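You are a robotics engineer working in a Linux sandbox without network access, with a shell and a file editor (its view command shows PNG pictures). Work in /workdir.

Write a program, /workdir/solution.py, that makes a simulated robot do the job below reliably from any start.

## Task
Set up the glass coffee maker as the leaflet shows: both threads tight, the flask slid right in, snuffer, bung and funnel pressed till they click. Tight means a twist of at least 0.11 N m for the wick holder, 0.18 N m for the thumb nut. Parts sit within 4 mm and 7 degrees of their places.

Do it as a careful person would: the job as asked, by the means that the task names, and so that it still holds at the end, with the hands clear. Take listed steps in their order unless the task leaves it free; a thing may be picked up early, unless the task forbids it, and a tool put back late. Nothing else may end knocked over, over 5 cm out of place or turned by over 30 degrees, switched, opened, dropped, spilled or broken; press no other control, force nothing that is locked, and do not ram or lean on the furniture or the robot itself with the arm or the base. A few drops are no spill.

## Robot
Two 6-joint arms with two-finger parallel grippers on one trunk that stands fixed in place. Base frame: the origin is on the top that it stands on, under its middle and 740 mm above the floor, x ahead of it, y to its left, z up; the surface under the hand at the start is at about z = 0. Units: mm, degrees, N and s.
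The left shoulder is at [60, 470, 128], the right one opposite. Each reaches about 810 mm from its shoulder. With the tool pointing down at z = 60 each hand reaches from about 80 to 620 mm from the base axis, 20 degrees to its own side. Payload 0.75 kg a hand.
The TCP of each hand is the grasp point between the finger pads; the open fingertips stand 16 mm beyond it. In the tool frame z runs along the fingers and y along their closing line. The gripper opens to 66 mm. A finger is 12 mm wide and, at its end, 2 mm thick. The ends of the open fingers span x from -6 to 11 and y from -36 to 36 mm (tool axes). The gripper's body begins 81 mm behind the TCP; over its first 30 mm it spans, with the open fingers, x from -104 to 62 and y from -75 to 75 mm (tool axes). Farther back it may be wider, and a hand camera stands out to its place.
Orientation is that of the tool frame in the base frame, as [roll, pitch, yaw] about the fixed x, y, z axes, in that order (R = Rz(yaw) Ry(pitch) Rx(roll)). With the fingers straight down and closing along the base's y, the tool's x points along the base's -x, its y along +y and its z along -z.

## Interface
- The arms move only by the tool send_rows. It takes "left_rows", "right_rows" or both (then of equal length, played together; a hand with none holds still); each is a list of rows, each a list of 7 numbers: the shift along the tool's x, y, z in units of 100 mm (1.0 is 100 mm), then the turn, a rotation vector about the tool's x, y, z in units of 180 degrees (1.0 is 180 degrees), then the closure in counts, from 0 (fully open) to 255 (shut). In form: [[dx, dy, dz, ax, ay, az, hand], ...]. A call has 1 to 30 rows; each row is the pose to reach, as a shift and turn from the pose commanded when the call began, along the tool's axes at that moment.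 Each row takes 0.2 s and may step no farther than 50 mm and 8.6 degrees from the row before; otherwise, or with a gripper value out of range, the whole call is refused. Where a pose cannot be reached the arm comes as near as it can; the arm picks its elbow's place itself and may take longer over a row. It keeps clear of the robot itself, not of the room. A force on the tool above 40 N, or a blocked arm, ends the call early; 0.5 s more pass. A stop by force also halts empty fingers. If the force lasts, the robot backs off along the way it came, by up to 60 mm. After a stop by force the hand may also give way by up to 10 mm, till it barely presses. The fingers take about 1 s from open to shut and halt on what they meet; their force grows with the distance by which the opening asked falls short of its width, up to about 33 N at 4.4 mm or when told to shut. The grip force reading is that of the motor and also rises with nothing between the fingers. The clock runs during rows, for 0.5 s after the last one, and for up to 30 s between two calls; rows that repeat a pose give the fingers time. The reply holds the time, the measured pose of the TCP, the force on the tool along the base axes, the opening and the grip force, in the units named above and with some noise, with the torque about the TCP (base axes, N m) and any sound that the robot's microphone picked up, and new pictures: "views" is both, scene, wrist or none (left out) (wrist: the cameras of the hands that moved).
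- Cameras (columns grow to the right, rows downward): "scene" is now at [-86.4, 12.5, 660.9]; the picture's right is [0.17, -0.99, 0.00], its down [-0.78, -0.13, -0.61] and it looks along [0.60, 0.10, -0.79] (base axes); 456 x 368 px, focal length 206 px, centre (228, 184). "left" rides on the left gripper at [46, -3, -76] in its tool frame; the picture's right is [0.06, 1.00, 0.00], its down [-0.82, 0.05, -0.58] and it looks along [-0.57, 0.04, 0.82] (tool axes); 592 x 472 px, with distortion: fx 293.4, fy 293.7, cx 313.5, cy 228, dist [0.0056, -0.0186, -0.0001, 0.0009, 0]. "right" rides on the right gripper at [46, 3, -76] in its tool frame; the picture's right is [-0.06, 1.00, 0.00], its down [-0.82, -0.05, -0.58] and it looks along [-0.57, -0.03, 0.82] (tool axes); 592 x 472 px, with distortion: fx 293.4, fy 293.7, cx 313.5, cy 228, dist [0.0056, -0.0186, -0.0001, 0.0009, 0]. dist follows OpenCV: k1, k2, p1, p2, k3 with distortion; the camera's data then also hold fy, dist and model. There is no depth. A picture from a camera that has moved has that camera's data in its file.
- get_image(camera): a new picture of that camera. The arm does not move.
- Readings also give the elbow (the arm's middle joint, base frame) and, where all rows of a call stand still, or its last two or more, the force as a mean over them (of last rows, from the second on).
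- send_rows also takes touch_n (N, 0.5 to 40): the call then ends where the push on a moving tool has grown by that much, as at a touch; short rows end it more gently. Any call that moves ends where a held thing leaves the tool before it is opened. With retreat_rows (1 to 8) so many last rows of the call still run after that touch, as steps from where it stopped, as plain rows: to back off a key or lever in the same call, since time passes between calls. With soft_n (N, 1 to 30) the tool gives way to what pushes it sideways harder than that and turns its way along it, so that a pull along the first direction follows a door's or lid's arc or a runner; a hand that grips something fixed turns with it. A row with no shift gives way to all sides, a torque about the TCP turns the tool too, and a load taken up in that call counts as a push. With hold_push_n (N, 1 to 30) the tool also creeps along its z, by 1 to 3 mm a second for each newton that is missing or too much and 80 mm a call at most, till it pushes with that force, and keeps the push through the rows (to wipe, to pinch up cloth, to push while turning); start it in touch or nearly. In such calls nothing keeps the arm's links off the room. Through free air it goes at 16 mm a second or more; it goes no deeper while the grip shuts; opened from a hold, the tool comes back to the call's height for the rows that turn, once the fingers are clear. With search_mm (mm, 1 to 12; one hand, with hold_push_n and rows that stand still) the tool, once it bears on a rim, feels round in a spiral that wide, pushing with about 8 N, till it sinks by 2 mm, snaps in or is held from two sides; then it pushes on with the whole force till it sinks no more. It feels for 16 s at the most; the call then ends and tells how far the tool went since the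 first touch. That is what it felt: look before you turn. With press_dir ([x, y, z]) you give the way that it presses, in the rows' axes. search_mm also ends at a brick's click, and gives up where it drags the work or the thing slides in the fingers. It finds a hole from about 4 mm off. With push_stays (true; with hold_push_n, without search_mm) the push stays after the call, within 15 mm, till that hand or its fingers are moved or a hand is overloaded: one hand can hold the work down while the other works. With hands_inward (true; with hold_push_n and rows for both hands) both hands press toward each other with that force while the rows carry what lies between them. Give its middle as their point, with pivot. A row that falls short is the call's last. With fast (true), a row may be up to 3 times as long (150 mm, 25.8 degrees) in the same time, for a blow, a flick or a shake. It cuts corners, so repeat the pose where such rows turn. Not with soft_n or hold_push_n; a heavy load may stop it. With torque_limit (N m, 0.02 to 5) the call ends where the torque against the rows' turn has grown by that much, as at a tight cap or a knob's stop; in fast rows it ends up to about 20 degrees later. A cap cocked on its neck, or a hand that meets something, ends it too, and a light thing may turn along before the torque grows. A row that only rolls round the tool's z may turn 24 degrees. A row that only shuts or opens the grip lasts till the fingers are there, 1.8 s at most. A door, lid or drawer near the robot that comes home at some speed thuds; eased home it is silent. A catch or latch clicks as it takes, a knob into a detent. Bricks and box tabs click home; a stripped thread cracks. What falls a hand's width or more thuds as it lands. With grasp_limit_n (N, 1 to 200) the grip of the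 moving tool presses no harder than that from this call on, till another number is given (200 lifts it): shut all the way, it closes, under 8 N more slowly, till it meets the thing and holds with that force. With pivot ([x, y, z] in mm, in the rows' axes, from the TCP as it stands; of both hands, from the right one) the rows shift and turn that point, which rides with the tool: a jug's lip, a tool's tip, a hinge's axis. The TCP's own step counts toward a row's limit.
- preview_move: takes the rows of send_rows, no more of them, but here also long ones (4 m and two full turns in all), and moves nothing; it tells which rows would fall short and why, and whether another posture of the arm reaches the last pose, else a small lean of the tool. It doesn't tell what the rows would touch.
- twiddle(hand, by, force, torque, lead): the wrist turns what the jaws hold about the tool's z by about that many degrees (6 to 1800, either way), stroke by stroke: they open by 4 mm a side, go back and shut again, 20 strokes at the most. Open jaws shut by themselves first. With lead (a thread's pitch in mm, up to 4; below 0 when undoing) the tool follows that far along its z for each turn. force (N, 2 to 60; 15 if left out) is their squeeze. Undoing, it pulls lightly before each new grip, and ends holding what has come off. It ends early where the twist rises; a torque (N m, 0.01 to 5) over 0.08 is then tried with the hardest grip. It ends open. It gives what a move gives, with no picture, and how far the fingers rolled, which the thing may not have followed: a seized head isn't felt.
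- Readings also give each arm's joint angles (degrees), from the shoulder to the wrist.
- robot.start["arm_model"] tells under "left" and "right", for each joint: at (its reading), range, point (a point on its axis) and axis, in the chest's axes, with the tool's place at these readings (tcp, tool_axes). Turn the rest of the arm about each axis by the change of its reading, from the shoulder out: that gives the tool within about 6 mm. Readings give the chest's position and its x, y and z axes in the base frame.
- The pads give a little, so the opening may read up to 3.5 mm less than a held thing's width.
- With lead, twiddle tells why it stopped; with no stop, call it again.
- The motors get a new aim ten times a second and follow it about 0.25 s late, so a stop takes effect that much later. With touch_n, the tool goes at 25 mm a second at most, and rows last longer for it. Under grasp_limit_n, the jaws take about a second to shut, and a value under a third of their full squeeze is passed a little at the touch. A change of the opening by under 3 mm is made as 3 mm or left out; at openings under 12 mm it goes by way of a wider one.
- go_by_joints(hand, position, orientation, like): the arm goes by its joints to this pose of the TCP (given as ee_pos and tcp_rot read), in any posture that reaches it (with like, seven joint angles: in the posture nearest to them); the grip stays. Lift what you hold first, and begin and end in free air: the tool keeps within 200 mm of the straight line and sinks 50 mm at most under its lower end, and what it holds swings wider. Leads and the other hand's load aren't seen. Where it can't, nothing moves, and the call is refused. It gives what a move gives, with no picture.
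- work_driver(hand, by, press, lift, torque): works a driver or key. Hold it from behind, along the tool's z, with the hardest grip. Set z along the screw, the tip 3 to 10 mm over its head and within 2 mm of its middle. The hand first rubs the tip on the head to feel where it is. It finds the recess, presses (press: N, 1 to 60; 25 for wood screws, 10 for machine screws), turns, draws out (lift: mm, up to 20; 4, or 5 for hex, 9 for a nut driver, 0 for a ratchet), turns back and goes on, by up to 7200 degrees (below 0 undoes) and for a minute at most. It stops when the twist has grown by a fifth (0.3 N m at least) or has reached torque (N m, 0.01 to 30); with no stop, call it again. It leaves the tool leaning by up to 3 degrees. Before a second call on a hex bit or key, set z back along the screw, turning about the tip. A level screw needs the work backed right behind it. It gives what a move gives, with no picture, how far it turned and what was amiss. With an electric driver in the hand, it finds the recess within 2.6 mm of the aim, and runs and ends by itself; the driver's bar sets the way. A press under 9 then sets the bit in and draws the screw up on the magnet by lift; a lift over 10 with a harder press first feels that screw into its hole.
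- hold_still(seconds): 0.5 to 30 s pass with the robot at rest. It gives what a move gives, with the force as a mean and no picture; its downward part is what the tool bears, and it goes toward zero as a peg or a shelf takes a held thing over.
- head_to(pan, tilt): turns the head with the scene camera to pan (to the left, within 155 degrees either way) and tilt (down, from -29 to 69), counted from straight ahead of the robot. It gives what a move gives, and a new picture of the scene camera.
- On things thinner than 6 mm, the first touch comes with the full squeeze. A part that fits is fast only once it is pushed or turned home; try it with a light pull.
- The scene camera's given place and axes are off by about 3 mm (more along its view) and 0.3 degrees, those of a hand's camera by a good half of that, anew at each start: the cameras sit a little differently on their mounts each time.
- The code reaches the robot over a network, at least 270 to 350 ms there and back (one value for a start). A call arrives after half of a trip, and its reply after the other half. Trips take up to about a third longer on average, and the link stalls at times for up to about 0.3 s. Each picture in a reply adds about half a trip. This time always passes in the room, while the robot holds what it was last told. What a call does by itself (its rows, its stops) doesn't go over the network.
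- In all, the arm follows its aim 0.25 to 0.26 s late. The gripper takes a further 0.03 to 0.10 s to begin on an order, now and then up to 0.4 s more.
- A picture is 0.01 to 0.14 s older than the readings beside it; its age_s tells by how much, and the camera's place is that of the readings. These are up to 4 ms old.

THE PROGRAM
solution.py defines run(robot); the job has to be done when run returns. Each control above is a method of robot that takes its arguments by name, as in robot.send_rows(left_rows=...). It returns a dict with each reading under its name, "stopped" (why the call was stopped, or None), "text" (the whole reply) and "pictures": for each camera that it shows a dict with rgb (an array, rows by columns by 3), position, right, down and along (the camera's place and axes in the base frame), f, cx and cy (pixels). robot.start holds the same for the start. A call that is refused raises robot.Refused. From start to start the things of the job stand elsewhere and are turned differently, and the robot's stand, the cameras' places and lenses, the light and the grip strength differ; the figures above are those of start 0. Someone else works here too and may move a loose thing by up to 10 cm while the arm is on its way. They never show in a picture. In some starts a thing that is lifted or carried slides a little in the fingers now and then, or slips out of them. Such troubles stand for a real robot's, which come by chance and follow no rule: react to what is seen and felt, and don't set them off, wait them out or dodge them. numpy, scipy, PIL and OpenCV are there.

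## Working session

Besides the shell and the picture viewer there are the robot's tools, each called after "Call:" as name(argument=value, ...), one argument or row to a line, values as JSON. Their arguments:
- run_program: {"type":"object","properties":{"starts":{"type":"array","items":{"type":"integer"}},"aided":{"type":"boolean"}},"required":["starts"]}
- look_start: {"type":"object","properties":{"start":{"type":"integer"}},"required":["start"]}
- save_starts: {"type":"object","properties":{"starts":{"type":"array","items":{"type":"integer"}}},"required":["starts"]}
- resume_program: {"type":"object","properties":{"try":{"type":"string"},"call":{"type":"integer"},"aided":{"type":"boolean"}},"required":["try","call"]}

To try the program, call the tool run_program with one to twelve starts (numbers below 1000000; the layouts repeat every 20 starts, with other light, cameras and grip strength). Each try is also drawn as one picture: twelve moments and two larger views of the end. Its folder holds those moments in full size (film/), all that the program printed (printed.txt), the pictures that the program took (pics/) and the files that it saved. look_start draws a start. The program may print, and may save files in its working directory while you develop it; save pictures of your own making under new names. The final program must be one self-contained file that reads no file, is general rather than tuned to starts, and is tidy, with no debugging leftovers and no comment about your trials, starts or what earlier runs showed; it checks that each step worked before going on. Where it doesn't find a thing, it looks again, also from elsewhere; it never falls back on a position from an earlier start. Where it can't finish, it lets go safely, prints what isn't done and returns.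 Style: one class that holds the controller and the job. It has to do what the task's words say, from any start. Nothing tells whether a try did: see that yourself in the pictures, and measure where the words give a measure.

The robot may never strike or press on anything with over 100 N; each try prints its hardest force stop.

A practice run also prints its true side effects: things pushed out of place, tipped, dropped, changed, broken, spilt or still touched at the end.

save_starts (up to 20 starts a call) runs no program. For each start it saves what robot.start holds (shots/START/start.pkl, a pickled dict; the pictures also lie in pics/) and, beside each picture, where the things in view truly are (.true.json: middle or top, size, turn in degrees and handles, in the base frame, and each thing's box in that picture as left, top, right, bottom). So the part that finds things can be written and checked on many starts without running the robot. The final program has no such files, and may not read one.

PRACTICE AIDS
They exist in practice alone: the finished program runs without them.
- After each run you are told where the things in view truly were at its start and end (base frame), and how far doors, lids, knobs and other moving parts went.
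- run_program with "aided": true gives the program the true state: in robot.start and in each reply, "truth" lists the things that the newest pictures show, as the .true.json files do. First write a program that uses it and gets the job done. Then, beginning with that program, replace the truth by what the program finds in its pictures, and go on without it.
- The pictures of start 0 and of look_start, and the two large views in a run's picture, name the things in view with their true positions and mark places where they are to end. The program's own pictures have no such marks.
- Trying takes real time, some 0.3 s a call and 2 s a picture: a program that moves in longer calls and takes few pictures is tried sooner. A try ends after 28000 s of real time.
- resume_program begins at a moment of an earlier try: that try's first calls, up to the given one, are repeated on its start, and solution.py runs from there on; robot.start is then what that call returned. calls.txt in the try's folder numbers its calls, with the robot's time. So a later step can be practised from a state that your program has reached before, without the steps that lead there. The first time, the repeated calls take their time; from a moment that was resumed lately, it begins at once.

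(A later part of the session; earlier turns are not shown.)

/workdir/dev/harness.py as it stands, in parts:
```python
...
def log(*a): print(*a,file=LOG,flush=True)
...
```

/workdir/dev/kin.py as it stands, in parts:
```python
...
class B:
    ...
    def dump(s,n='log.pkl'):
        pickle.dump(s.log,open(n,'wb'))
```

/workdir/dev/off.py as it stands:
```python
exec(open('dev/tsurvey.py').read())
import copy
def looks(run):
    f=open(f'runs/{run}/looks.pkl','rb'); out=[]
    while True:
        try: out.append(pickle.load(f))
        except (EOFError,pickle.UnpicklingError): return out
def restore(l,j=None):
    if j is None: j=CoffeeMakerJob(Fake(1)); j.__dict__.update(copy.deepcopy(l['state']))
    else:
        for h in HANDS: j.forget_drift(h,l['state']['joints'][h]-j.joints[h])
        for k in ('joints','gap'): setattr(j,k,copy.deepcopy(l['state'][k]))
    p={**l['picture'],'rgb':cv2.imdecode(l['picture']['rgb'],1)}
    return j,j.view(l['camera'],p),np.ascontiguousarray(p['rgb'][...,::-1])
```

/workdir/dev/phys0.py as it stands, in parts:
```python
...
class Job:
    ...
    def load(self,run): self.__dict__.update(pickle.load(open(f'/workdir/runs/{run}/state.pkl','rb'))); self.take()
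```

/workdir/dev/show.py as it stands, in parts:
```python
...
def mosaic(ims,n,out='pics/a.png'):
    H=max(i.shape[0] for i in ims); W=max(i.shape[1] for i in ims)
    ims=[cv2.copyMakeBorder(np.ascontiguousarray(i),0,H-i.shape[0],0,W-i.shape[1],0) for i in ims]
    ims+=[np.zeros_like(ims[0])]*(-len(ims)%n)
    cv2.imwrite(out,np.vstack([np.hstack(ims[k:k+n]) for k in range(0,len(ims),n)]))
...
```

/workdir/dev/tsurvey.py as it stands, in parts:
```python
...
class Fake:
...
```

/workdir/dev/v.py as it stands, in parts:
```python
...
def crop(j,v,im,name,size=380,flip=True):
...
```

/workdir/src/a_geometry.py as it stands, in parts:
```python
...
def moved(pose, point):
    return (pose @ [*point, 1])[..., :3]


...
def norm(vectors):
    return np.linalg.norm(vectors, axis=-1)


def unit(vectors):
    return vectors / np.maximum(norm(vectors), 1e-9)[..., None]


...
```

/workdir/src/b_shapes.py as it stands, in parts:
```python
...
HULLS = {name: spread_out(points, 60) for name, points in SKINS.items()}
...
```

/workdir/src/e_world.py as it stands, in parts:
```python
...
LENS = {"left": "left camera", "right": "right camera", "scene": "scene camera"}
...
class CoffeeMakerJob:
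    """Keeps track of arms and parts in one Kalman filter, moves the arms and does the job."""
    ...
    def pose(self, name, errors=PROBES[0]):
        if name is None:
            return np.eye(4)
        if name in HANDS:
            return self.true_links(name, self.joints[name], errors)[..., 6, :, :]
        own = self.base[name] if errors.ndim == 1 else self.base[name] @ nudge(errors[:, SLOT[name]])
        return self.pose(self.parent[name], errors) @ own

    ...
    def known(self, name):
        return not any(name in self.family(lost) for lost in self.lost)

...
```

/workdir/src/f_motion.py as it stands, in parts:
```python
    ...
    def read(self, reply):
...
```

View /workdir/pics/b.png

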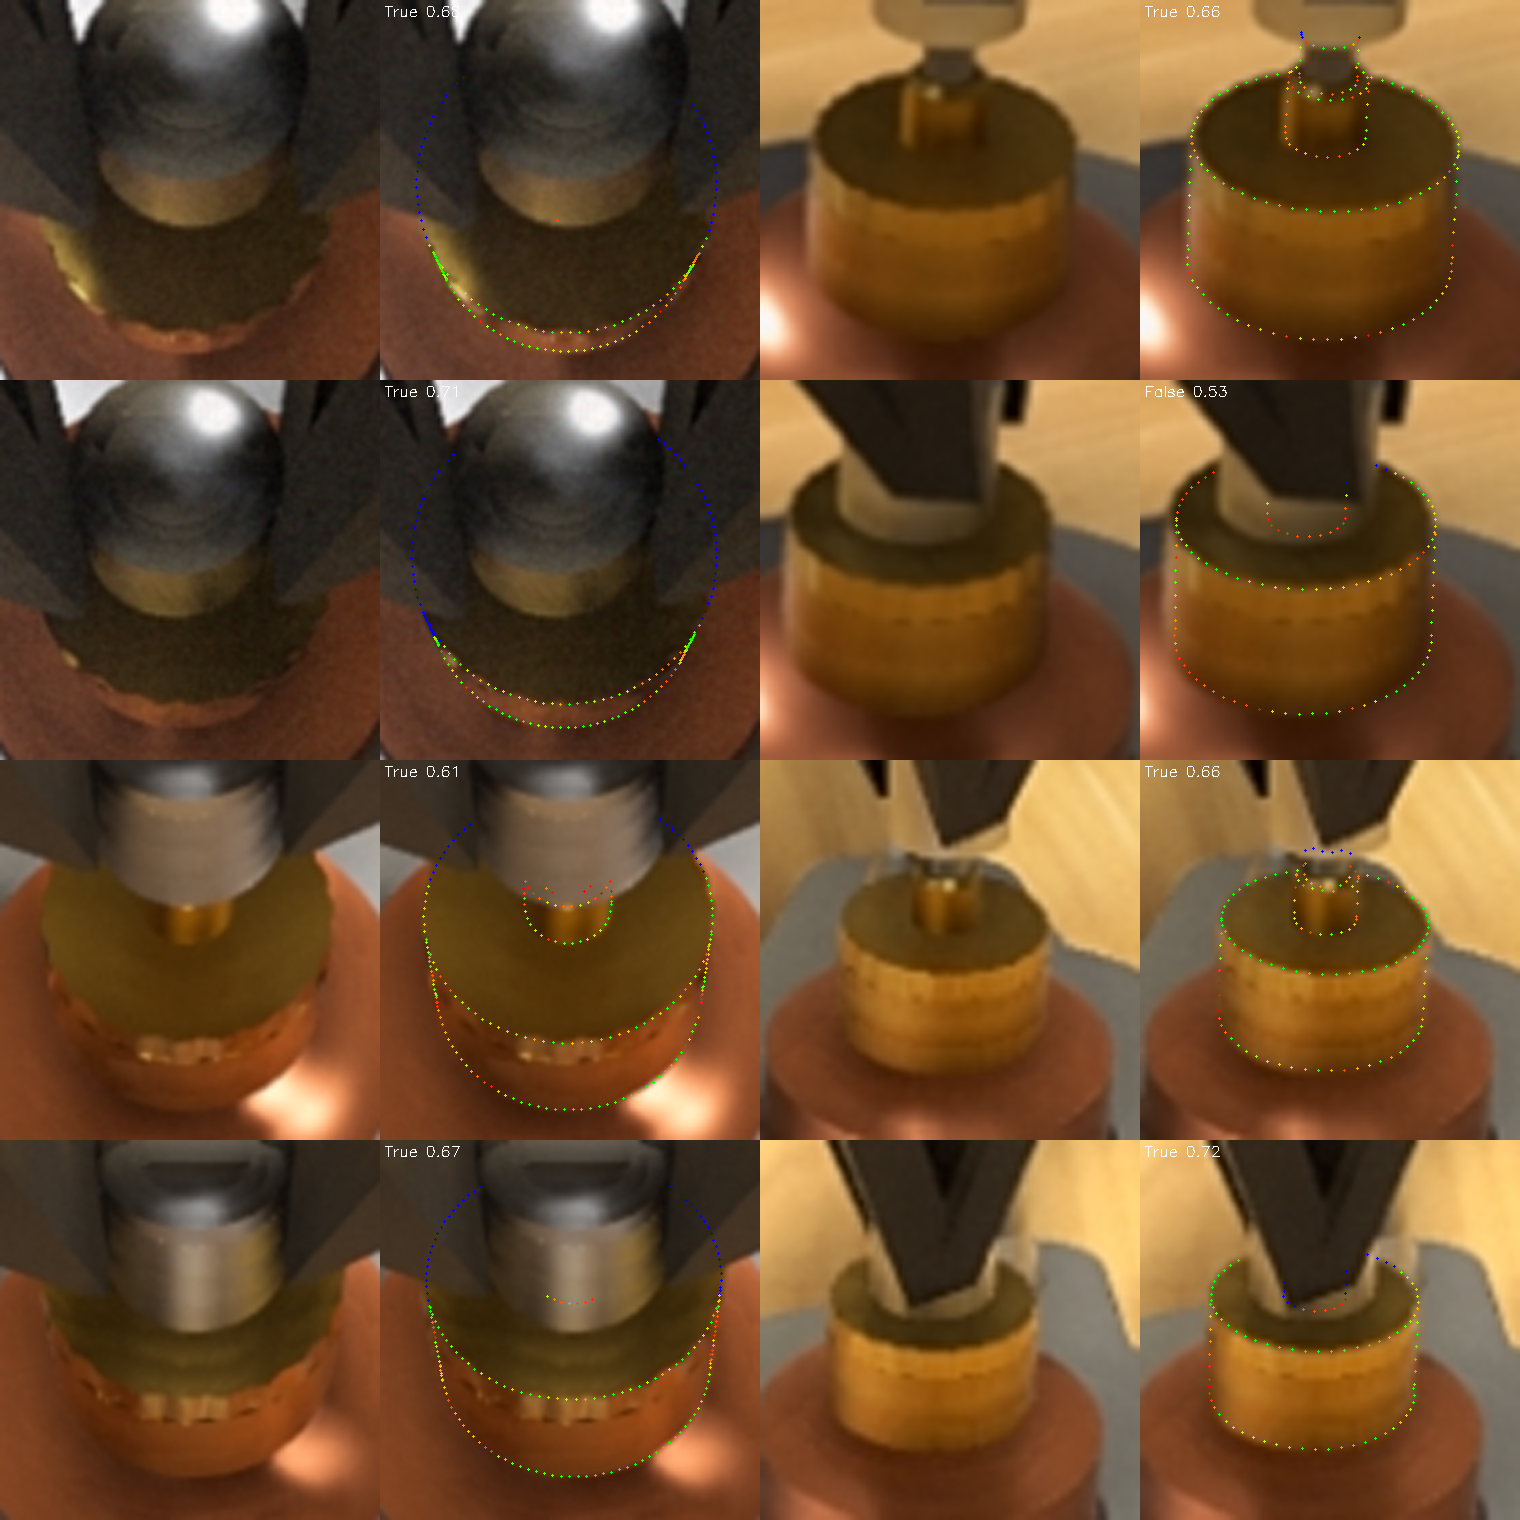

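View /workdir/pics/a.png

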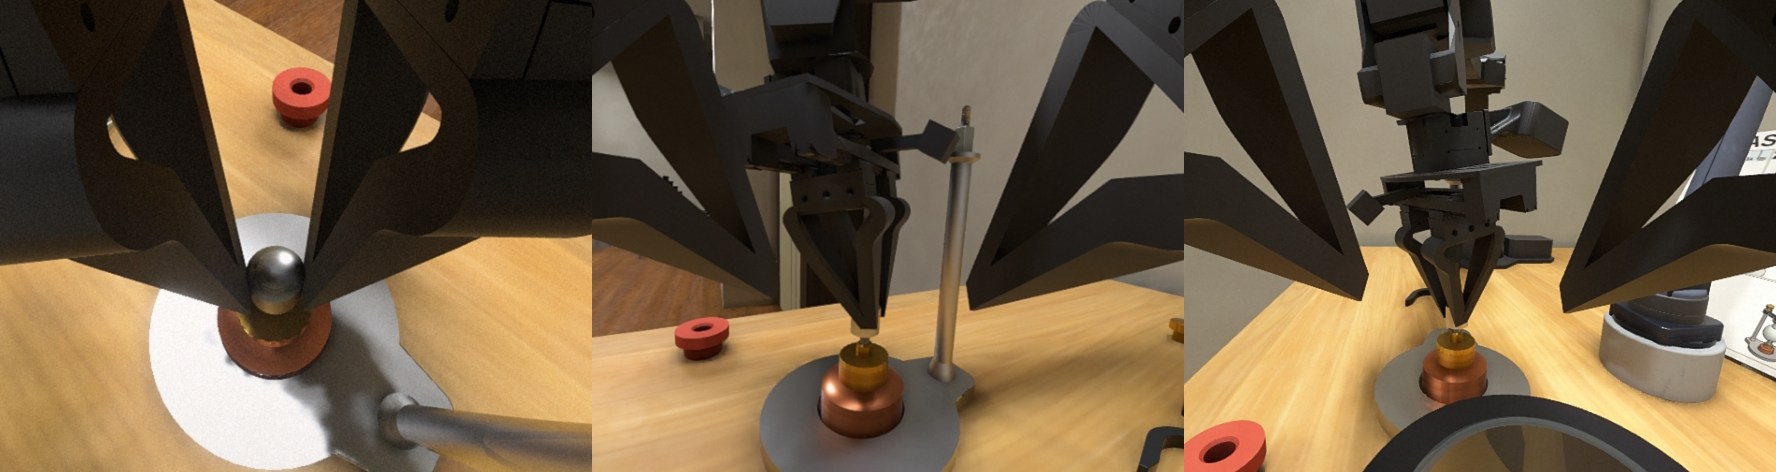

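```bash
cd /workdir && D="lost|lid|burn|thumb|filter|funnel|bung|stand|wick|snuf"; ./lg 039_start3 514 534 "$D" ; echo; ./lg 039_start6 562 577 "$D"
```

```text
514 t1209 install/line_up/settle l n6 p[193.8 22.9 207. ] F[-2.3 6.3 -3.7] T[-0.05 0. 0.03] g50.4
515 t1211 install/line_up/settle l n6 p[196.8 24.7 207.8] F[-0.3 2.1 -2.8] T[ 0.05 -0.03 0.02] g50.4
516 t1213 install/line_up/settle l n6 p[195. 24.6 208.5] F[-0.6 1.2 -1.5] T[0.07 0.03 0.03] g50.4
517 LOOK 108 left <module>/install/line_up
 flask ok n367 fit0.61 ev28 chi1 d204 mv[ 0.4 0.2 0.1 0.1 -0.3 0. ] err[ 0.9 0. -1.4] tilt 1.9/2
 bracket ok n112 fit0.72 ev12 chi10 d186 mv[ 0.1 0.8 0.1 -0.5 -0. -1. ] err[ 0.4 -0.2 -0.4] tilt 1.4/0 yaw 0.9
518 LOOK 109 right <module>/install/line_up
 bracket ok n323 fit0.67 ev35 chi18 d140 mv[ 0.3 -0.4 -1. 0.5 -1.1 -0.4] err[ 0.4 -0.2 -0.4] tilt 1.3/0 yaw 0.8
 flask ok n191 fit0.54 ev7 chi5 d213 mv[-0.4 -0.2 -0.7 -0.2 0.4 0. ] err[ 0.8 -0.1 -1.8] tilt 2.0/2
 misfit flask [-0.1 0.25 -0.02] lean 0.8 doubt 0.24
519 t1218 install/slide_in l n4 p[198. 20.6 208.3] F[-1.7 6.2 -3.9] T[-0.06 0.08 0.03] g50.4
520 t1220 install/slide_in l n4 p[199.4 14.4 207.9] F[-1.8 6.5 -4.3] T[-0.05 0.04 0.07] g50.4
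521 t1221 install/slide_in l n4 p[201. 8.2 208.4] F[-1.5 6.2 -4. ] T[-0.05 0.03 0.03] g50.4
522 t1223 install/slide_in l n4 p[202.2 1.6 208.5] F[-1.1 6.7 -3.7] T[-0.07 0. 0.04] g50.4
523 t1225 install/slide_in l n4 p[204.5 -3.3 208.7] F[-2.3 6.8 -4.6] T[-0.05 0.02 0.05] g50.4
524 t1226 install/slide_in l n4 p[206.8 -10. 209.5] F[-2.6 8.8 -3.8] T[-0.12 -0.01 0.01] g50.4
525 t1228 install/slide_in l n4 p[208.6 -15. 209.7] F[-2.6 6.9 -4.9] T[-0.06 0.01 0.05] g50.4
526 t1230 install/slide_in l n4 p[210.7 -21.5 210.6] F[-1.9 7.9 -3.6] T[-0.09 -0.03 0.07] g50.4
527 t1232 install/slide_in l n4 p[212.7 -27.4 209.4] F[-2.8 8.7 -4.2] T[-0.07 -0.05 0.05] g50.4
528 t1233 install/slide_in l n4 p[213.8 -26.8 205.8] F[ 1.9 -8.6 4.4] T[ 0.08 0.06 -0.07] g50.4
529 t1235 install/press_home/press l n4 p[213.7 -25.7 206.1] F[-0.3 0.2 -2.7] T[-0.08 0.06 -0.05] g50.4
530 t1237 install/press_home/press l n4 p[213.8 -25.7 206.3] F[ 1.6 -7.3 0.6] T[ 0.09 0.08 -0.04] g50.4
531 LOOK 110 left <module>/install
 flask ok n368 fit0.59 ev21 chi0 d204 mv[-0. 0.6 0.4 0.2 -0.1 0. ] err[ 0.3 -0.6 0.5] tilt 0.8/0
 bracket ok n147 fit0.75 ev14 chi8 d145 mv[ 0.1 0.4 -0.3 -0.9 -0.5 -1.3] err[ 0.9 -1. -0.3] tilt 1.2/0 yaw 0.3
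532 LOOK 111 right <module>/install
 bracket ok n255 fit0.63 ev26 chi8 d138 mv[ 0.1 1.3 -0.5 0.7 -0.6 -0.8] err[ 0.5 -1. -0.1] tilt 0.9/0 yaw 0.0
 flask ok n282 fit0.50 ev10 chi6 d193 mv[ 0.7 0. -0.7 0.7 0.2 0.1] err[ 0.1 -0.5 -1.2] tilt 0.7/0
 misfit flask [ 3.16 -0.59 1.8 ] lean 0.6 doubt 0.32
533 t1244 install/glide l n15 p[192.4 23.4 206.3] F[ 2.2 -7.3 0.1] T[0.08 0. 0.01] g50.4
!!! the flask did not go in ['step', 'install']
=== install flask call 533 t1244 wall 931 cpu 133
534 t1251 drive r n29 p[ 456.3 -402. 404.7] F[-5. 0.6 -6. ] T[ 0.01 -0.09 -0.11] g65.5
 went right chart[ 10. 400. 280. 0. 0. 20.] cost 1 cpu 0.3

562 t1255 install/slide_in l n4 p[125.5 -21.6 204.2] F[-1.3 8. -3.2] T[-0.06 -0.03 0.06] g51.2
563 t1256 install/slide_in l n4 p[129.4 -27. 204.2] F[-1.2 7. -5.1] T[-0.03 -0.03 0.09] g51.2
564 t1258 install/slide_in l n4 p[133.2 -32.3 203.8] F[-0.7 6.8 -3.9] T[-0.03 -0.08 0.08] g51.2
565 t1260 install/slide_in l n4 p[134.7 -37.6 203.8] F[-1.7 7.9 -4.3] T[-0.08 -0.01 0.06] g51.2
566 t1261 install/slide_in l n4 p[139.2 -41.8 203.6] F[-1.7 8.4 -4. ] T[-0.09 0. 0.06] g51.2
567 t1263 install/slide_in l n4 p[142.9 -47.4 204.7] F[-2.2 8. -3.9] T[-0.03 -0.09 0.03] g51.2
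568 t1264 install/slide_in l n4 p[146.7 -52.4 204.6] F[-2.1 8.3 -4. ] T[-0.01 -0.02 0.05] g51.2
569 t1266 install/slide_in l n4 p[149.2 -58.1 204.8] F[-1.5 6.2 -3.4] T[ 0.07 -0.01 0.05] g51.2
570 t1268 install/slide_in l n4 p[153. -63.1 205.3] F[-1.4 9.3 -3.8] T[-0.03 -0.07 0.04] g51.2
571 t1269 install/slide_in l n3 p[153.4 -62.8 201.3] F[ 0.1 -7.5 1.8] T[0.1 0.05 0.03] g51.2
572 t1271 install/press_home/press l n4 p[153.6 -62.4 201.3] F[ 1.1 -8.2 0.6] T[-0.04 -0.01 0.02] g51.2
573 t1272 install/press_home/press l n4 p[153.6 -62.3 201.3] F[ 2.3 -8.2 1.9] T[-0.01 0.01 0.03] g51.2
574 LOOK 116 left <module>/install
 flask ok n368 fit0.59 ev24 chi0 d206 mv[ 1. -0.3 -0. -0.1 -0.5 -0. ] err[ 4.6 1.9 -1.3] tilt 1.5/1
 bracket ok n167 fit0.70 ev17 chi4 d145 mv[-0.1 -0.1 0.6 0.7 -0.3 -0.2] err[ 4.8 0.5 -0.6] tilt 1.4/0 yaw 1.2
575 LOOK 117 right <module>/install
 bracket ok n321 fit0.67 ev39 chi12 d143 mv[-0.1 0.7 -0.9 -0.3 -1.3 -0.6] err[ 4.7 0.1 -0.4] tilt 1.0/0 yaw 0.9
 flask ok n245 fit0.54 ev9 chi3 d235 mv[-1. 0.6 -0.1 0.4 0.7 0. ] err[ 4.4 0.7 -1.2] tilt 1.4/1
 misfit flask [ 1.36 -1.43 2.14] lean 0.5 doubt 0.29
576 t1279 install/glide l n15 p[121. -17.3 200.3] F[ 1.8 -7.9 1.8] T[ 0.06 0.03 -0.04] g51.2
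!!! the flask did not go in ['step', 'install']
577 t1281 withdraw/press r n4 p[236.9 -86.8 225.5] F[-0.9 -3. 0.3] T[-0.07 0.01 0.01] g65.5
```

```bash
cd /workdir && D="lost|lid|burn|filter|funnel|bung|wick|snuf|flask"; ./lg 039_start9 320 329 "$D" ; echo; ./lg 039_start17 329 338 "$D"; echo;  ./lg 039_start5 315 327 "$D"
```

```text
320 t701 install/line_up/settle r n6 p[195.8 -68.8 236.5] F[1.1 3.9 0.2] T[-0.05 -0.07 0.05] g26.5
321 LOOK 80 right <module>/install/line_up
 stand ok n292 fit0.65 ev41 chi4 d330 mv[ 0.4 -0.6 -0. -0.3 -0.2 0.4] err[ 4.2 -0.7 -1.2] tilt 0.1/0 yaw 0.3
 bracket ok n263 fit0.66 ev24 chi2 d148 mv[ 0.4 0.4 -0.9 0.3 -0.3 -0.1] err[ 3.5 -1.5 0. ] tilt 1.9/2 yaw -0.0
 thumb nut ok n113 fit0.64 ev20 chi0 d116 mv[-0. 0.3 -0.5 0.3 0.2 0. ] err[ 3.5 -1.4 -0.2] tilt 0.4/0
322 LOOK 81 left <module>/install/line_up
 bracket ok n295 fit0.71 ev26 chi3 d153 mv[ 0.2 0. 0.7 0.1 0.5 -0.1] err[ 3.5 -1.5 0. ] tilt 2.0/2 yaw -0.0
 thumb nut NO n109 fit0.51 ev9 chi5 d144 mv[ 0.9 -0.4 0.7 -0.5 1.8 -0.3] err[ 3.5 -1.4 -0.2] tilt 0.4/0
 stand ok n81 fit0.65 ev16 chi2 d242 mv[ 0.5 -0.5 -0.1 -0.1 0.2 -0. ] err[ 4.2 -0.7 -1.2] tilt 0.1/0 yaw 0.3
 misfit thumb nut [-0.06 0.02 -0.43] lean 0.5 doubt 0.31
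323 t705 install/slide_in r n3 p[195.6 -68.3 233.8] F[1.1 5.9 2.3] T[-0.08 0.08 0.05] g26.5
324 t706 install/slide_in r n3 p[195.5 -68.7 233.3] F[-1.9 -2.6 6.8] T[-0.06 0.01 0.03] g26.5
325 t708 install/press_home/press r n4 p[195.4 -68.8 233.1] F[-1.3 -0.2 9.7] T[-0.04 0.07 0.04] g26.5
326 t710 install/press_home/press r n4 p[195.4 -69.3 232.2] F[-1.5 0.4 2.9] T[-0.07 0.03 0.03] g26.5
327 LOOK 82 right <module>/install
 stand ok n299 fit0.75 ev45 chi5 d327 mv[-0.2 0.2 -0.7 -0.5 -0.4 1.3] err[ 4. -1.2 -1.2] tilt 0.1/0 yaw 1.5
 bracket ok n256 fit0.68 ev25 chi8 d143 mv[ 0.2 1.3 -0.1 0.3 -0. -1.2] err[ 3.4 -1.8 0.1] tilt 2.0/2 yaw 0.6
 thumb nut ok n113 fit0.65 ev20 chi0 d116 mv[ 0.1 0.3 -0.5 0.4 0.1 -0.1] err[ 3.2 -1.7 0.4] tilt 0.4/1
328 LOOK 83 left <module>/install
 bracket ok n289 fit0.73 ev27 chi3 d153 mv[ 0.6 0.3 0.4 0.1 0.5 -0.6] err[ 3.3 -1.6 0.1] tilt 2.0/2 yaw 0.4
 thumb nut ok n112 fit0.58 ev10 chi3 d144 mv[ 0.9 -0.8 0.4 -0.7 1.9 0. ] err[ 3.2 -1.6 0.6] tilt 0.4/1
 stand ok n58 fit0.68 ev16 chi2 d243 mv[-0.3 0.4 -0.3 0.2 0.3 -0.2] err[ 3.7 -0.7 -1.2] tilt 0.1/0 yaw 0.9
 misfit thumb nut [-0.28 0.3 3.69] lean 0.5 doubt 0.35
329 t714 install/glide r n3 p[197.1 -68.8 237.6] F[-0.9 -4.6 -2.6] T[ 0.03 -0.07 -0.05] g26.5
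!!! the thumb nut did not go in ['step', 'install']
=== install thumb nut call 329 t714 wall 550 cpu 98

329 t714 install/line_up/settle l n6 p[241.9 34.8 237. ] F[ 0.6 -1.5 -1.6] T[-0.02 -0.1 0.07] g26.7
330 LOOK 82 left <module>/install/line_up
 stand ok n268 fit0.81 ev30 chi3 d325 mv[-0.2 -0.5 0.3 -0.3 0.2 0.2] err[ 2.2 -0.9 -1.3] tilt 0.1/0 yaw 0.8
 bracket ok n189 fit0.60 ev23 chi1 d135 mv[-0.5 0. 0.6 -0. 0.3 -0.1] err[ 3. -0.6 -0.4] tilt 2.4/2 yaw 0.7
 thumb nut ok n146 fit0.57 ev20 chi2 d109 mv[-0.8 0.1 -0.9 -0.5 -0.5 0. ] err[ 2.1 -0. 0.4] tilt 0.5/1
331 LOOK 83 right <module>/install/line_up
 bracket ok n364 fit0.62 ev36 chi2 d204 mv[ 0.1 -1.2 -0.5 -0.1 0. 0.3] err[ 3. -0.7 -0.4] tilt 2.4/2 yaw 0.7
 stand ok n133 fit0.66 ev15 chi1 d330 mv[ 0.5 0.2 0.5 -0.1 -0.1 0. ] err[ 2.2 -0.9 -1.3] tilt 0.1/0 yaw 0.8
 thumb nut ok n75 fit0.62 ev10 chi4 d186 mv[ 0.4 0.7 -0.5 -0.1 2.1 0.2] err[3.2 0.1 0.5] tilt 0.8/1
 misfit thumb nut [-0.25 0.7 1.38] lean 0.7 doubt 0.30
332 t718 install/slide_in l n4 p[241.8 33.1 233.5] F[1.8 1. 6.8] T[ 0.15 0.04 -0.08] g26.7
333 t719 install/slide_in l n3 p[241.3 34.5 231. ] F[ 1.2 -1.1 1.1] T[-0.03 0.01 0. ] g26.7
334 t721 install/press_home/press l n4 p[241.4 35.2 229. ] F[ 1.4 -3.8 3.7] T[0.11 0.34 0. ] g26.7
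335 t722 install/press_home/press l n4 p[241.4 35.2 229. ] F[ 4.3 -4.2 4.4] T[ 0.36 0.28 -0.06] g26.7
336 LOOK 84 left <module>/install
 stand ok n251 fit0.80 ev29 chi1 d317 mv[-0.4 -0.3 0.7 -0.1 0.1 -0. ] err[ 2.2 -0.7 -1.3] tilt 0.1/0 yaw -0.2
 bracket ok n206 fit0.61 ev23 chi2 d128 mv[-0.7 -0. 0.8 -0. 0.3 -0. ] err[ 3.1 -0.3 -0.4] tilt 2.5/2 yaw -0.3
 thumb nut ok n148 fit0.59 ev21 chi2 d109 mv[-0.6 0.1 -0.9 -0.5 -1.7 0. ] err[ 2.6 -0.8 1. ] tilt 1.4/0
337 LOOK 85 right <module>/install
 bracket ok n358 fit0.61 ev35 chi4 d205 mv[-0.3 -1.7 -0.9 -0.1 0. 0.4] err[ 3.1 -0.2 -0.4] tilt 2.5/2 yaw -0.2
 stand ok n118 fit0.68 ev13 chi1 d330 mv[-0.1 0.2 0.1 -0.1 0.1 -0.1] err[ 2.3 -0.5 -1.3] tilt 0.1/0 yaw -0.2
 thumb nut ok n90 fit0.62 ev11 chi5 d185 mv[-2. -2.4 2. -1.5 0.6 0. ] err[ 2.8 -0.5 1.5] tilt 1.6/0
 misfit thumb nut [-0.38 0.38 1.65] lean 1.7 doubt 0.35
338 t727 install/glide l n4 p[242.1 34.5 236.1] F[-2.6 3. -3.4] T[-0.04 -0.1 0. ] g26.7
!!! the thumb nut did not go in ['step', 'install']
=== install thumb nut call 338 t727 wall 556 cpu 89

315 LOOK 75 right <module>/install/line_up
 stand ok n297 fit0.58 ev33 chi3 d331 mv[-0.6 0.2 0.9 -0. 0.4 0. ] err[ 6. 1.4 -1.3] tilt 0.1/0 yaw 0.2
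 bracket ok n283 fit0.58 ev34 chi2 d141 mv[ 0.5 0. -0.1 0.2 0.2 0.1] err[ 5.6 -0.2 -0.1] tilt 2.3/2 yaw -0.1
 thumb nut ok n122 fit0.65 ev20 chi1 d110 mv[-0. -0.1 -0.5 -0. 0.7 -0.1] err[5.8 0.7 0.9] tilt 0.1/1
316 LOOK 76 left <module>/install/line_up
 bracket ok n299 fit0.67 ev32 chi2 d153 mv[-0.5 0.2 -0.2 -0.2 0.1 0.1] err[ 5.5 -0.2 -0.1] tilt 2.3/2 yaw -0.1
 thumb nut ok n138 fit0.55 ev13 chi1 d143 mv[ 0.7 -1.1 -0.1 0.1 -1. 0.1] err[5.7 0.6 0.9] tilt 0.1/1
 stand ok n96 fit0.66 ev15 chi4 d251 mv[ 0.7 0.1 0.3 0.5 0.1 -0. ] err[ 6. 1.4 -1.3] tilt 0.1/0 yaw 0.2
 misfit thumb nut [ 0.05 -0.43 0.75] lean 0.1 doubt 0.28
317 t720 install/slide_in r n3 p[180.2 -28.2 227.9] F[2.2 7.8 2.2] T[-0.04 -0.02 0. ] g26.4
318 t721 install/slide_in r n3 p[178.8 -28. 224.6] F[2.4 4.1 2.1] T[0.04 0.33 0.01] g26.4
319 t723 install/press_home/press r n4 p[178.5 -28.9 224.3] F[3.3 3.5 0.9] T[0.04 0.07 0.04] g26.4
320 t724 install/press_home/press r n4 p[178.5 -28.9 224.3] F[3.9 6.2 0. ] T[-0.06 0.14 0.11] g26.4
321 LOOK 77 right <module>/install
 stand NO n254 fit0.52 ev28 chi2 d324 mv[-1.5 -0.4 0.5 -0. 0.3 -0.9] err[ 6. 2.4 -1.3] tilt 0.1/0 yaw 1.2
 bracket ok n284 fit0.65 ev37 chi1 d133 mv[-0.9 0.7 -0.1 0.1 0.2 -1. ] err[ 6.4 -0.1 -0.1] tilt 2.3/2 yaw -0.1
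 thumb nut ok n123 fit0.66 ev20 chi0 d110 mv[-0.2 -0. -0.4 0.2 0.9 -0. ] err[6.1 0.8 1. ] tilt 0.4/0
322 LOOK 78 left <module>/install
 bracket ok n305 fit0.70 ev31 chi2 d154 mv[-0.5 0.7 -0. -0.2 -0. -0.3] err[ 6.2 0.6 -0.1] tilt 2.3/2 yaw -0.2
 thumb nut ok n125 fit0.58 ev15 chi2 d146 mv[ 0.7 -1.3 0.2 -0.9 -1.2 0. ] err[6.1 0.6 1.1] tilt 0.2/0
 stand ok n69 fit0.72 ev15 chi2 d252 mv[ 0.4 1.5 0. 0.7 -0. -0.2] err[ 5.9 1.2 -1.3] tilt 0.1/0 yaw 0.1
 misfit thumb nut [-0.16 0.11 1.26] lean 0.1 doubt 0.39
323 t729 install/grip r n1 p[176.7 -28.6 224.1] F[1.6 7.6 2. ] T[-0.04 0.01 -0.04] g38.4
324 t731 install/glide r n6 p[174.5 -28.6 261.2] F[-1.4 -6.5 -3.6] T[ 0.08 -0.03 -0.01] g38.4
325 LOOK 79 right <module>/install
 stand ok n331 fit0.63 ev39 chi5 d356 mv[-1.7 -0.3 2.6 -0.2 0.4 0.1] err[ 5.9 0.4 -1.3] tilt 0.1/0 yaw 0.2
 bracket ok n370 fit0.70 ev47 chi4 d170 mv[ 0.9 0.1 -1.7 0.1 -0. -0.1] err[ 6.3 0. -0.1] tilt 2.3/2 yaw -0.2
 thumb nut ok n152 fit0.72 ev31 chi1 d146 mv[ 0.6 0.1 -1.6 0.3 -0.7 0. ] err[5.7 0.5 0.4] tilt 0.7/0
326 LOOK 80 left <module>/install
 bracket ok n307 fit0.69 ev31 chi1 d154 mv[-0.1 0.6 -0.1 -0.1 0. -0.2] err[ 6.1 0.4 -0.1] tilt 2.3/2 yaw -0.2
 thumb nut ok n182 fit0.56 ev28 chi12 d144 mv[ 1.5 -2.3 1.3 -3.3 -1.2 -0.5] err[5.7 0.5 1.4] tilt 2.1/0
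 stand ok n74 fit0.70 ev14 chi3 d252 mv[-0.1 1.7 -0.3 0.7 0.2 -0.2] err[ 5.8 1.1 -1.3] tilt 0.1/0 yaw 0.2
 misfit thumb nut [0.1 0.25 1.63] lean 2.1 doubt 0.41
!!! the thumb nut does not sit in its place ['step', 'install']
=== install thumb nut call 326 t731 wall 574 cpu 105
327 t741 drive l n26 p[341.3 307.8 404.4] F[-3. 1.7 -5.2] T[-0.01 -0.05 -0.09] g66.0
 went left chart[-30. 330. 280. 0. 0. 20.] cost 2 cpu 0.0
```

```bash
cd /workdir && python3 dev/v.py NUT 039_9:80,81 039_5:79,80 039_17:82,83 BURNER 039_9:8,9
```

```text
(no output)
```

View /workdir/pics/a.png

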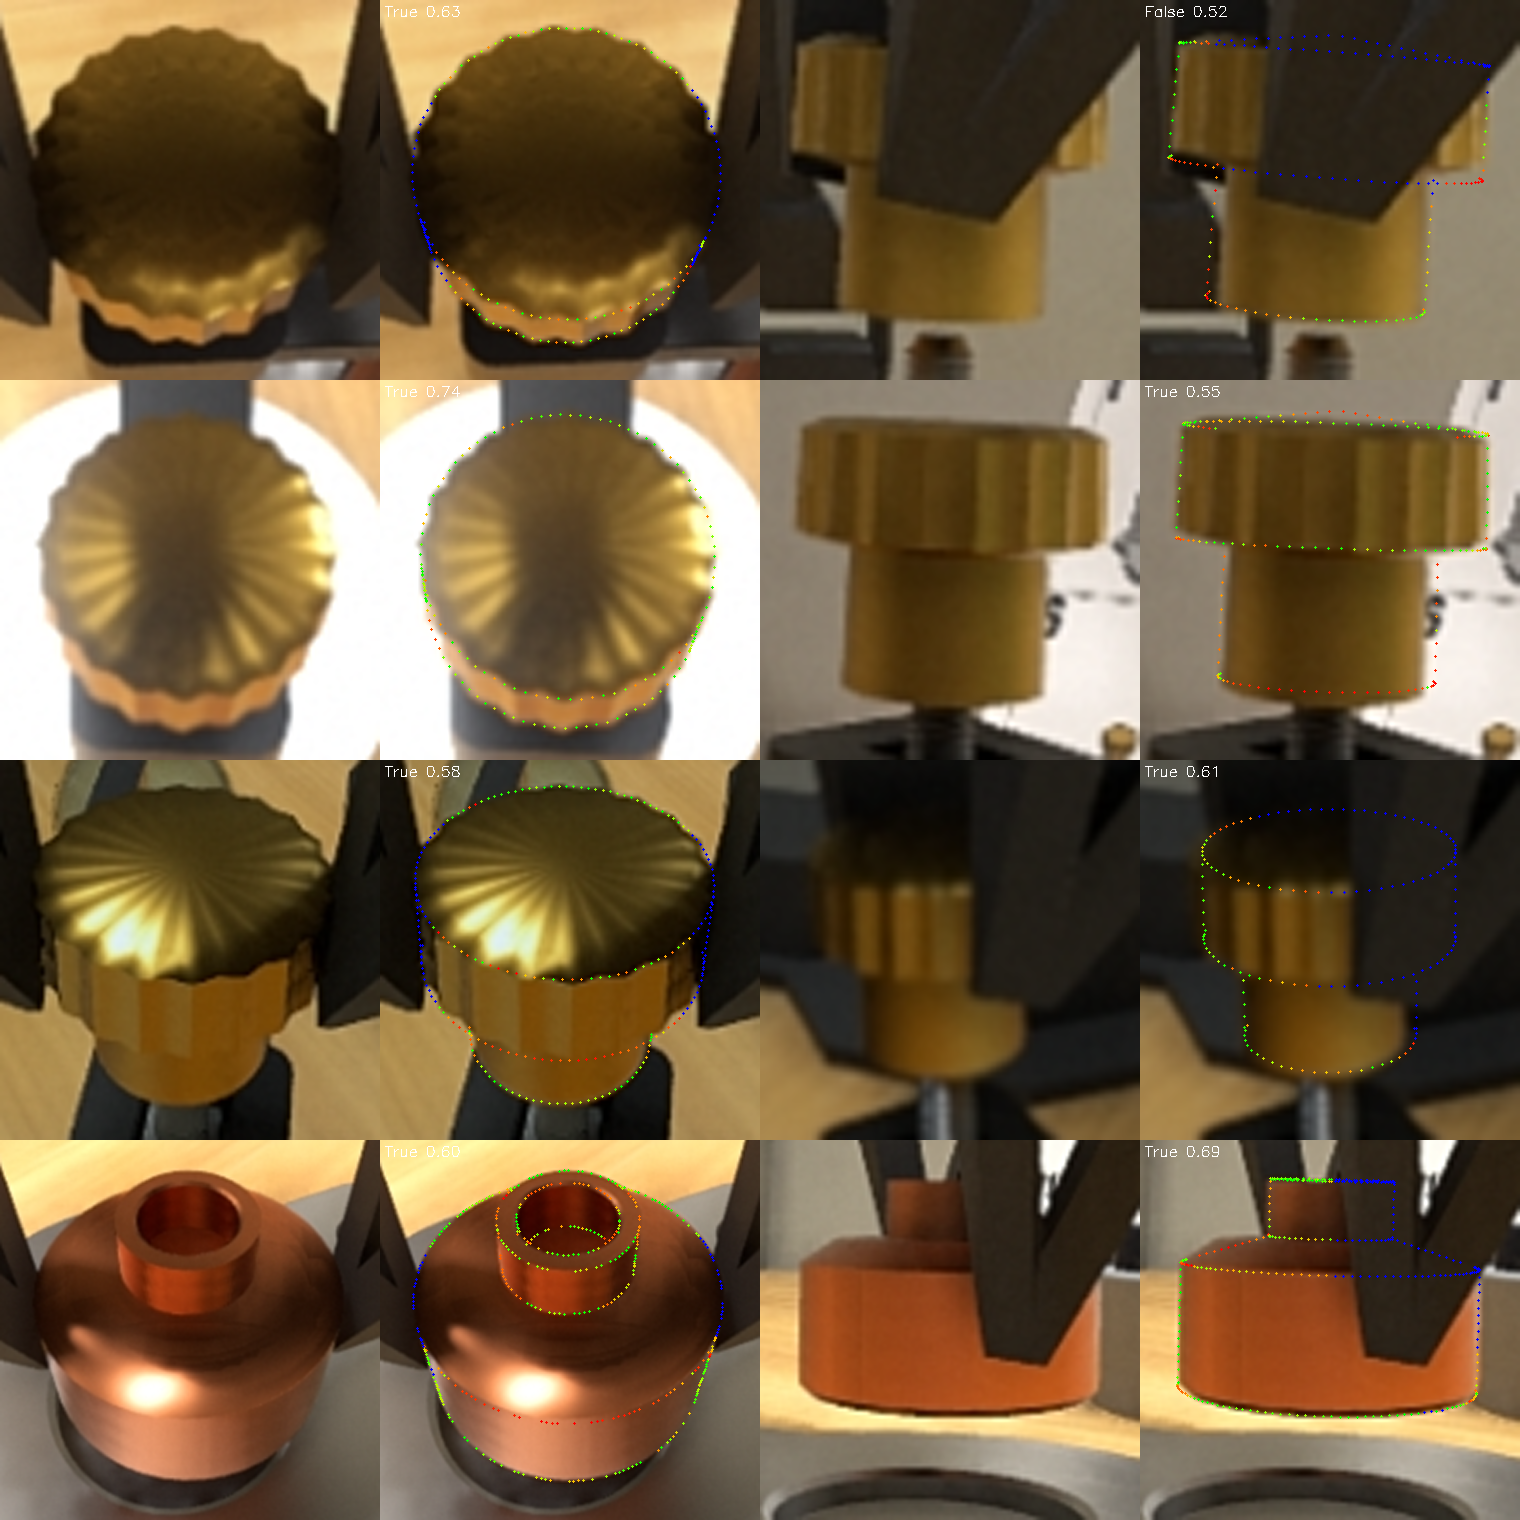

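```bash
cd /workdir && cat > dev/idx.py <<'E'
"""index of sightings: (run, look, name, dist, elevation, ok, shown, fit, held)"""
exec(open('dev/v.py').read().split("if __name__")[0])
import re,os
def index(run):
    f=f'runs/{run}/idx.pkl'
    if os.path.exists(f): return pickle.load(open(f,'rb'))
    L=looks(run); out={}; n=None; j=CoffeeMakerJob(Fake(1))
    for l in open(f'runs/{run}/log.txt'):
        m=re.match(r'\d+ LOOK (\d+) (\w+) (.*)',l)
        if m: n=int(m[1]); cam=m[2]; ctx=m[3].split('/')[-1]; j.__dict__.update(L[n]['state']); continue
        m=re.match(r' {6}(.{13})(ok|NO) n(\d+) fit([\d.]+) ev(-?\d+) chi(\d+) d(\d+)',l)
        if m and j.known(m[1].strip()):
            name=m[1].strip(); eye=j.pose(LENS[cam])[:3,3]-moved(j.pose(name),HULLS[name].mean(0))
            out[n,name]=SimpleNamespace(run=run,n=n,name=name,cam=cam,ctx=ctx,d=norm(eye),el=np.degrees(np.arcsin(unit(eye)[2])),ok=m[2]=='ok',shown=int(m[3]),fit=float(m[4]),ev=int(m[5]),chi=int(m[6]),parent=j.parent[name])
    pickle.dump(list(out.values()),open(f,'wb')); return list(out.values())
def allidx(*pats): return [s for p in pats for r in sorted(glob.glob(f'runs/{p}_*')) for s in index(r[5:])]
def one(s):
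    f=open(f'runs/{s.run}/looks.pkl','rb')
    for _ in range(s.n+1): l=pickle.load(f)
    return restore(l)
E
cat > dev/t15.py <<'E'
exec(open('dev/idx.py').read())
I=allidx(*sys.argv[1].split(',')); ims=[]
for name in map(eval,sys.argv[2:]):
    c=sorted([s for s in I if s.name==name and s.shown>60],key=lambda s:abs(s.el)+s.d/5); seen=set()
    for s in c:
        if s.run in seen: continue
        seen.add(s.run); ims+=crop(*one(s),name); print(name,s.run,s.n,round(s.d),round(s.el))
        if len(seen)==2: break
mosaic(ims,4)
E
python3 dev/t15.py 039 WICK SNUFFER BRACKET FLASK
```

```text
wick holder 039_start5 52 155 14
wick holder 039_start9 59 153 15
snuffer 039_start9 53 152 -5
snuffer 039_start5 52 152 9
bracket 039_start3 111 143 5
bracket 039_start6 60 146 -4
flask 039_start3 111 164 22
flask 039_start1 107 207 28
```

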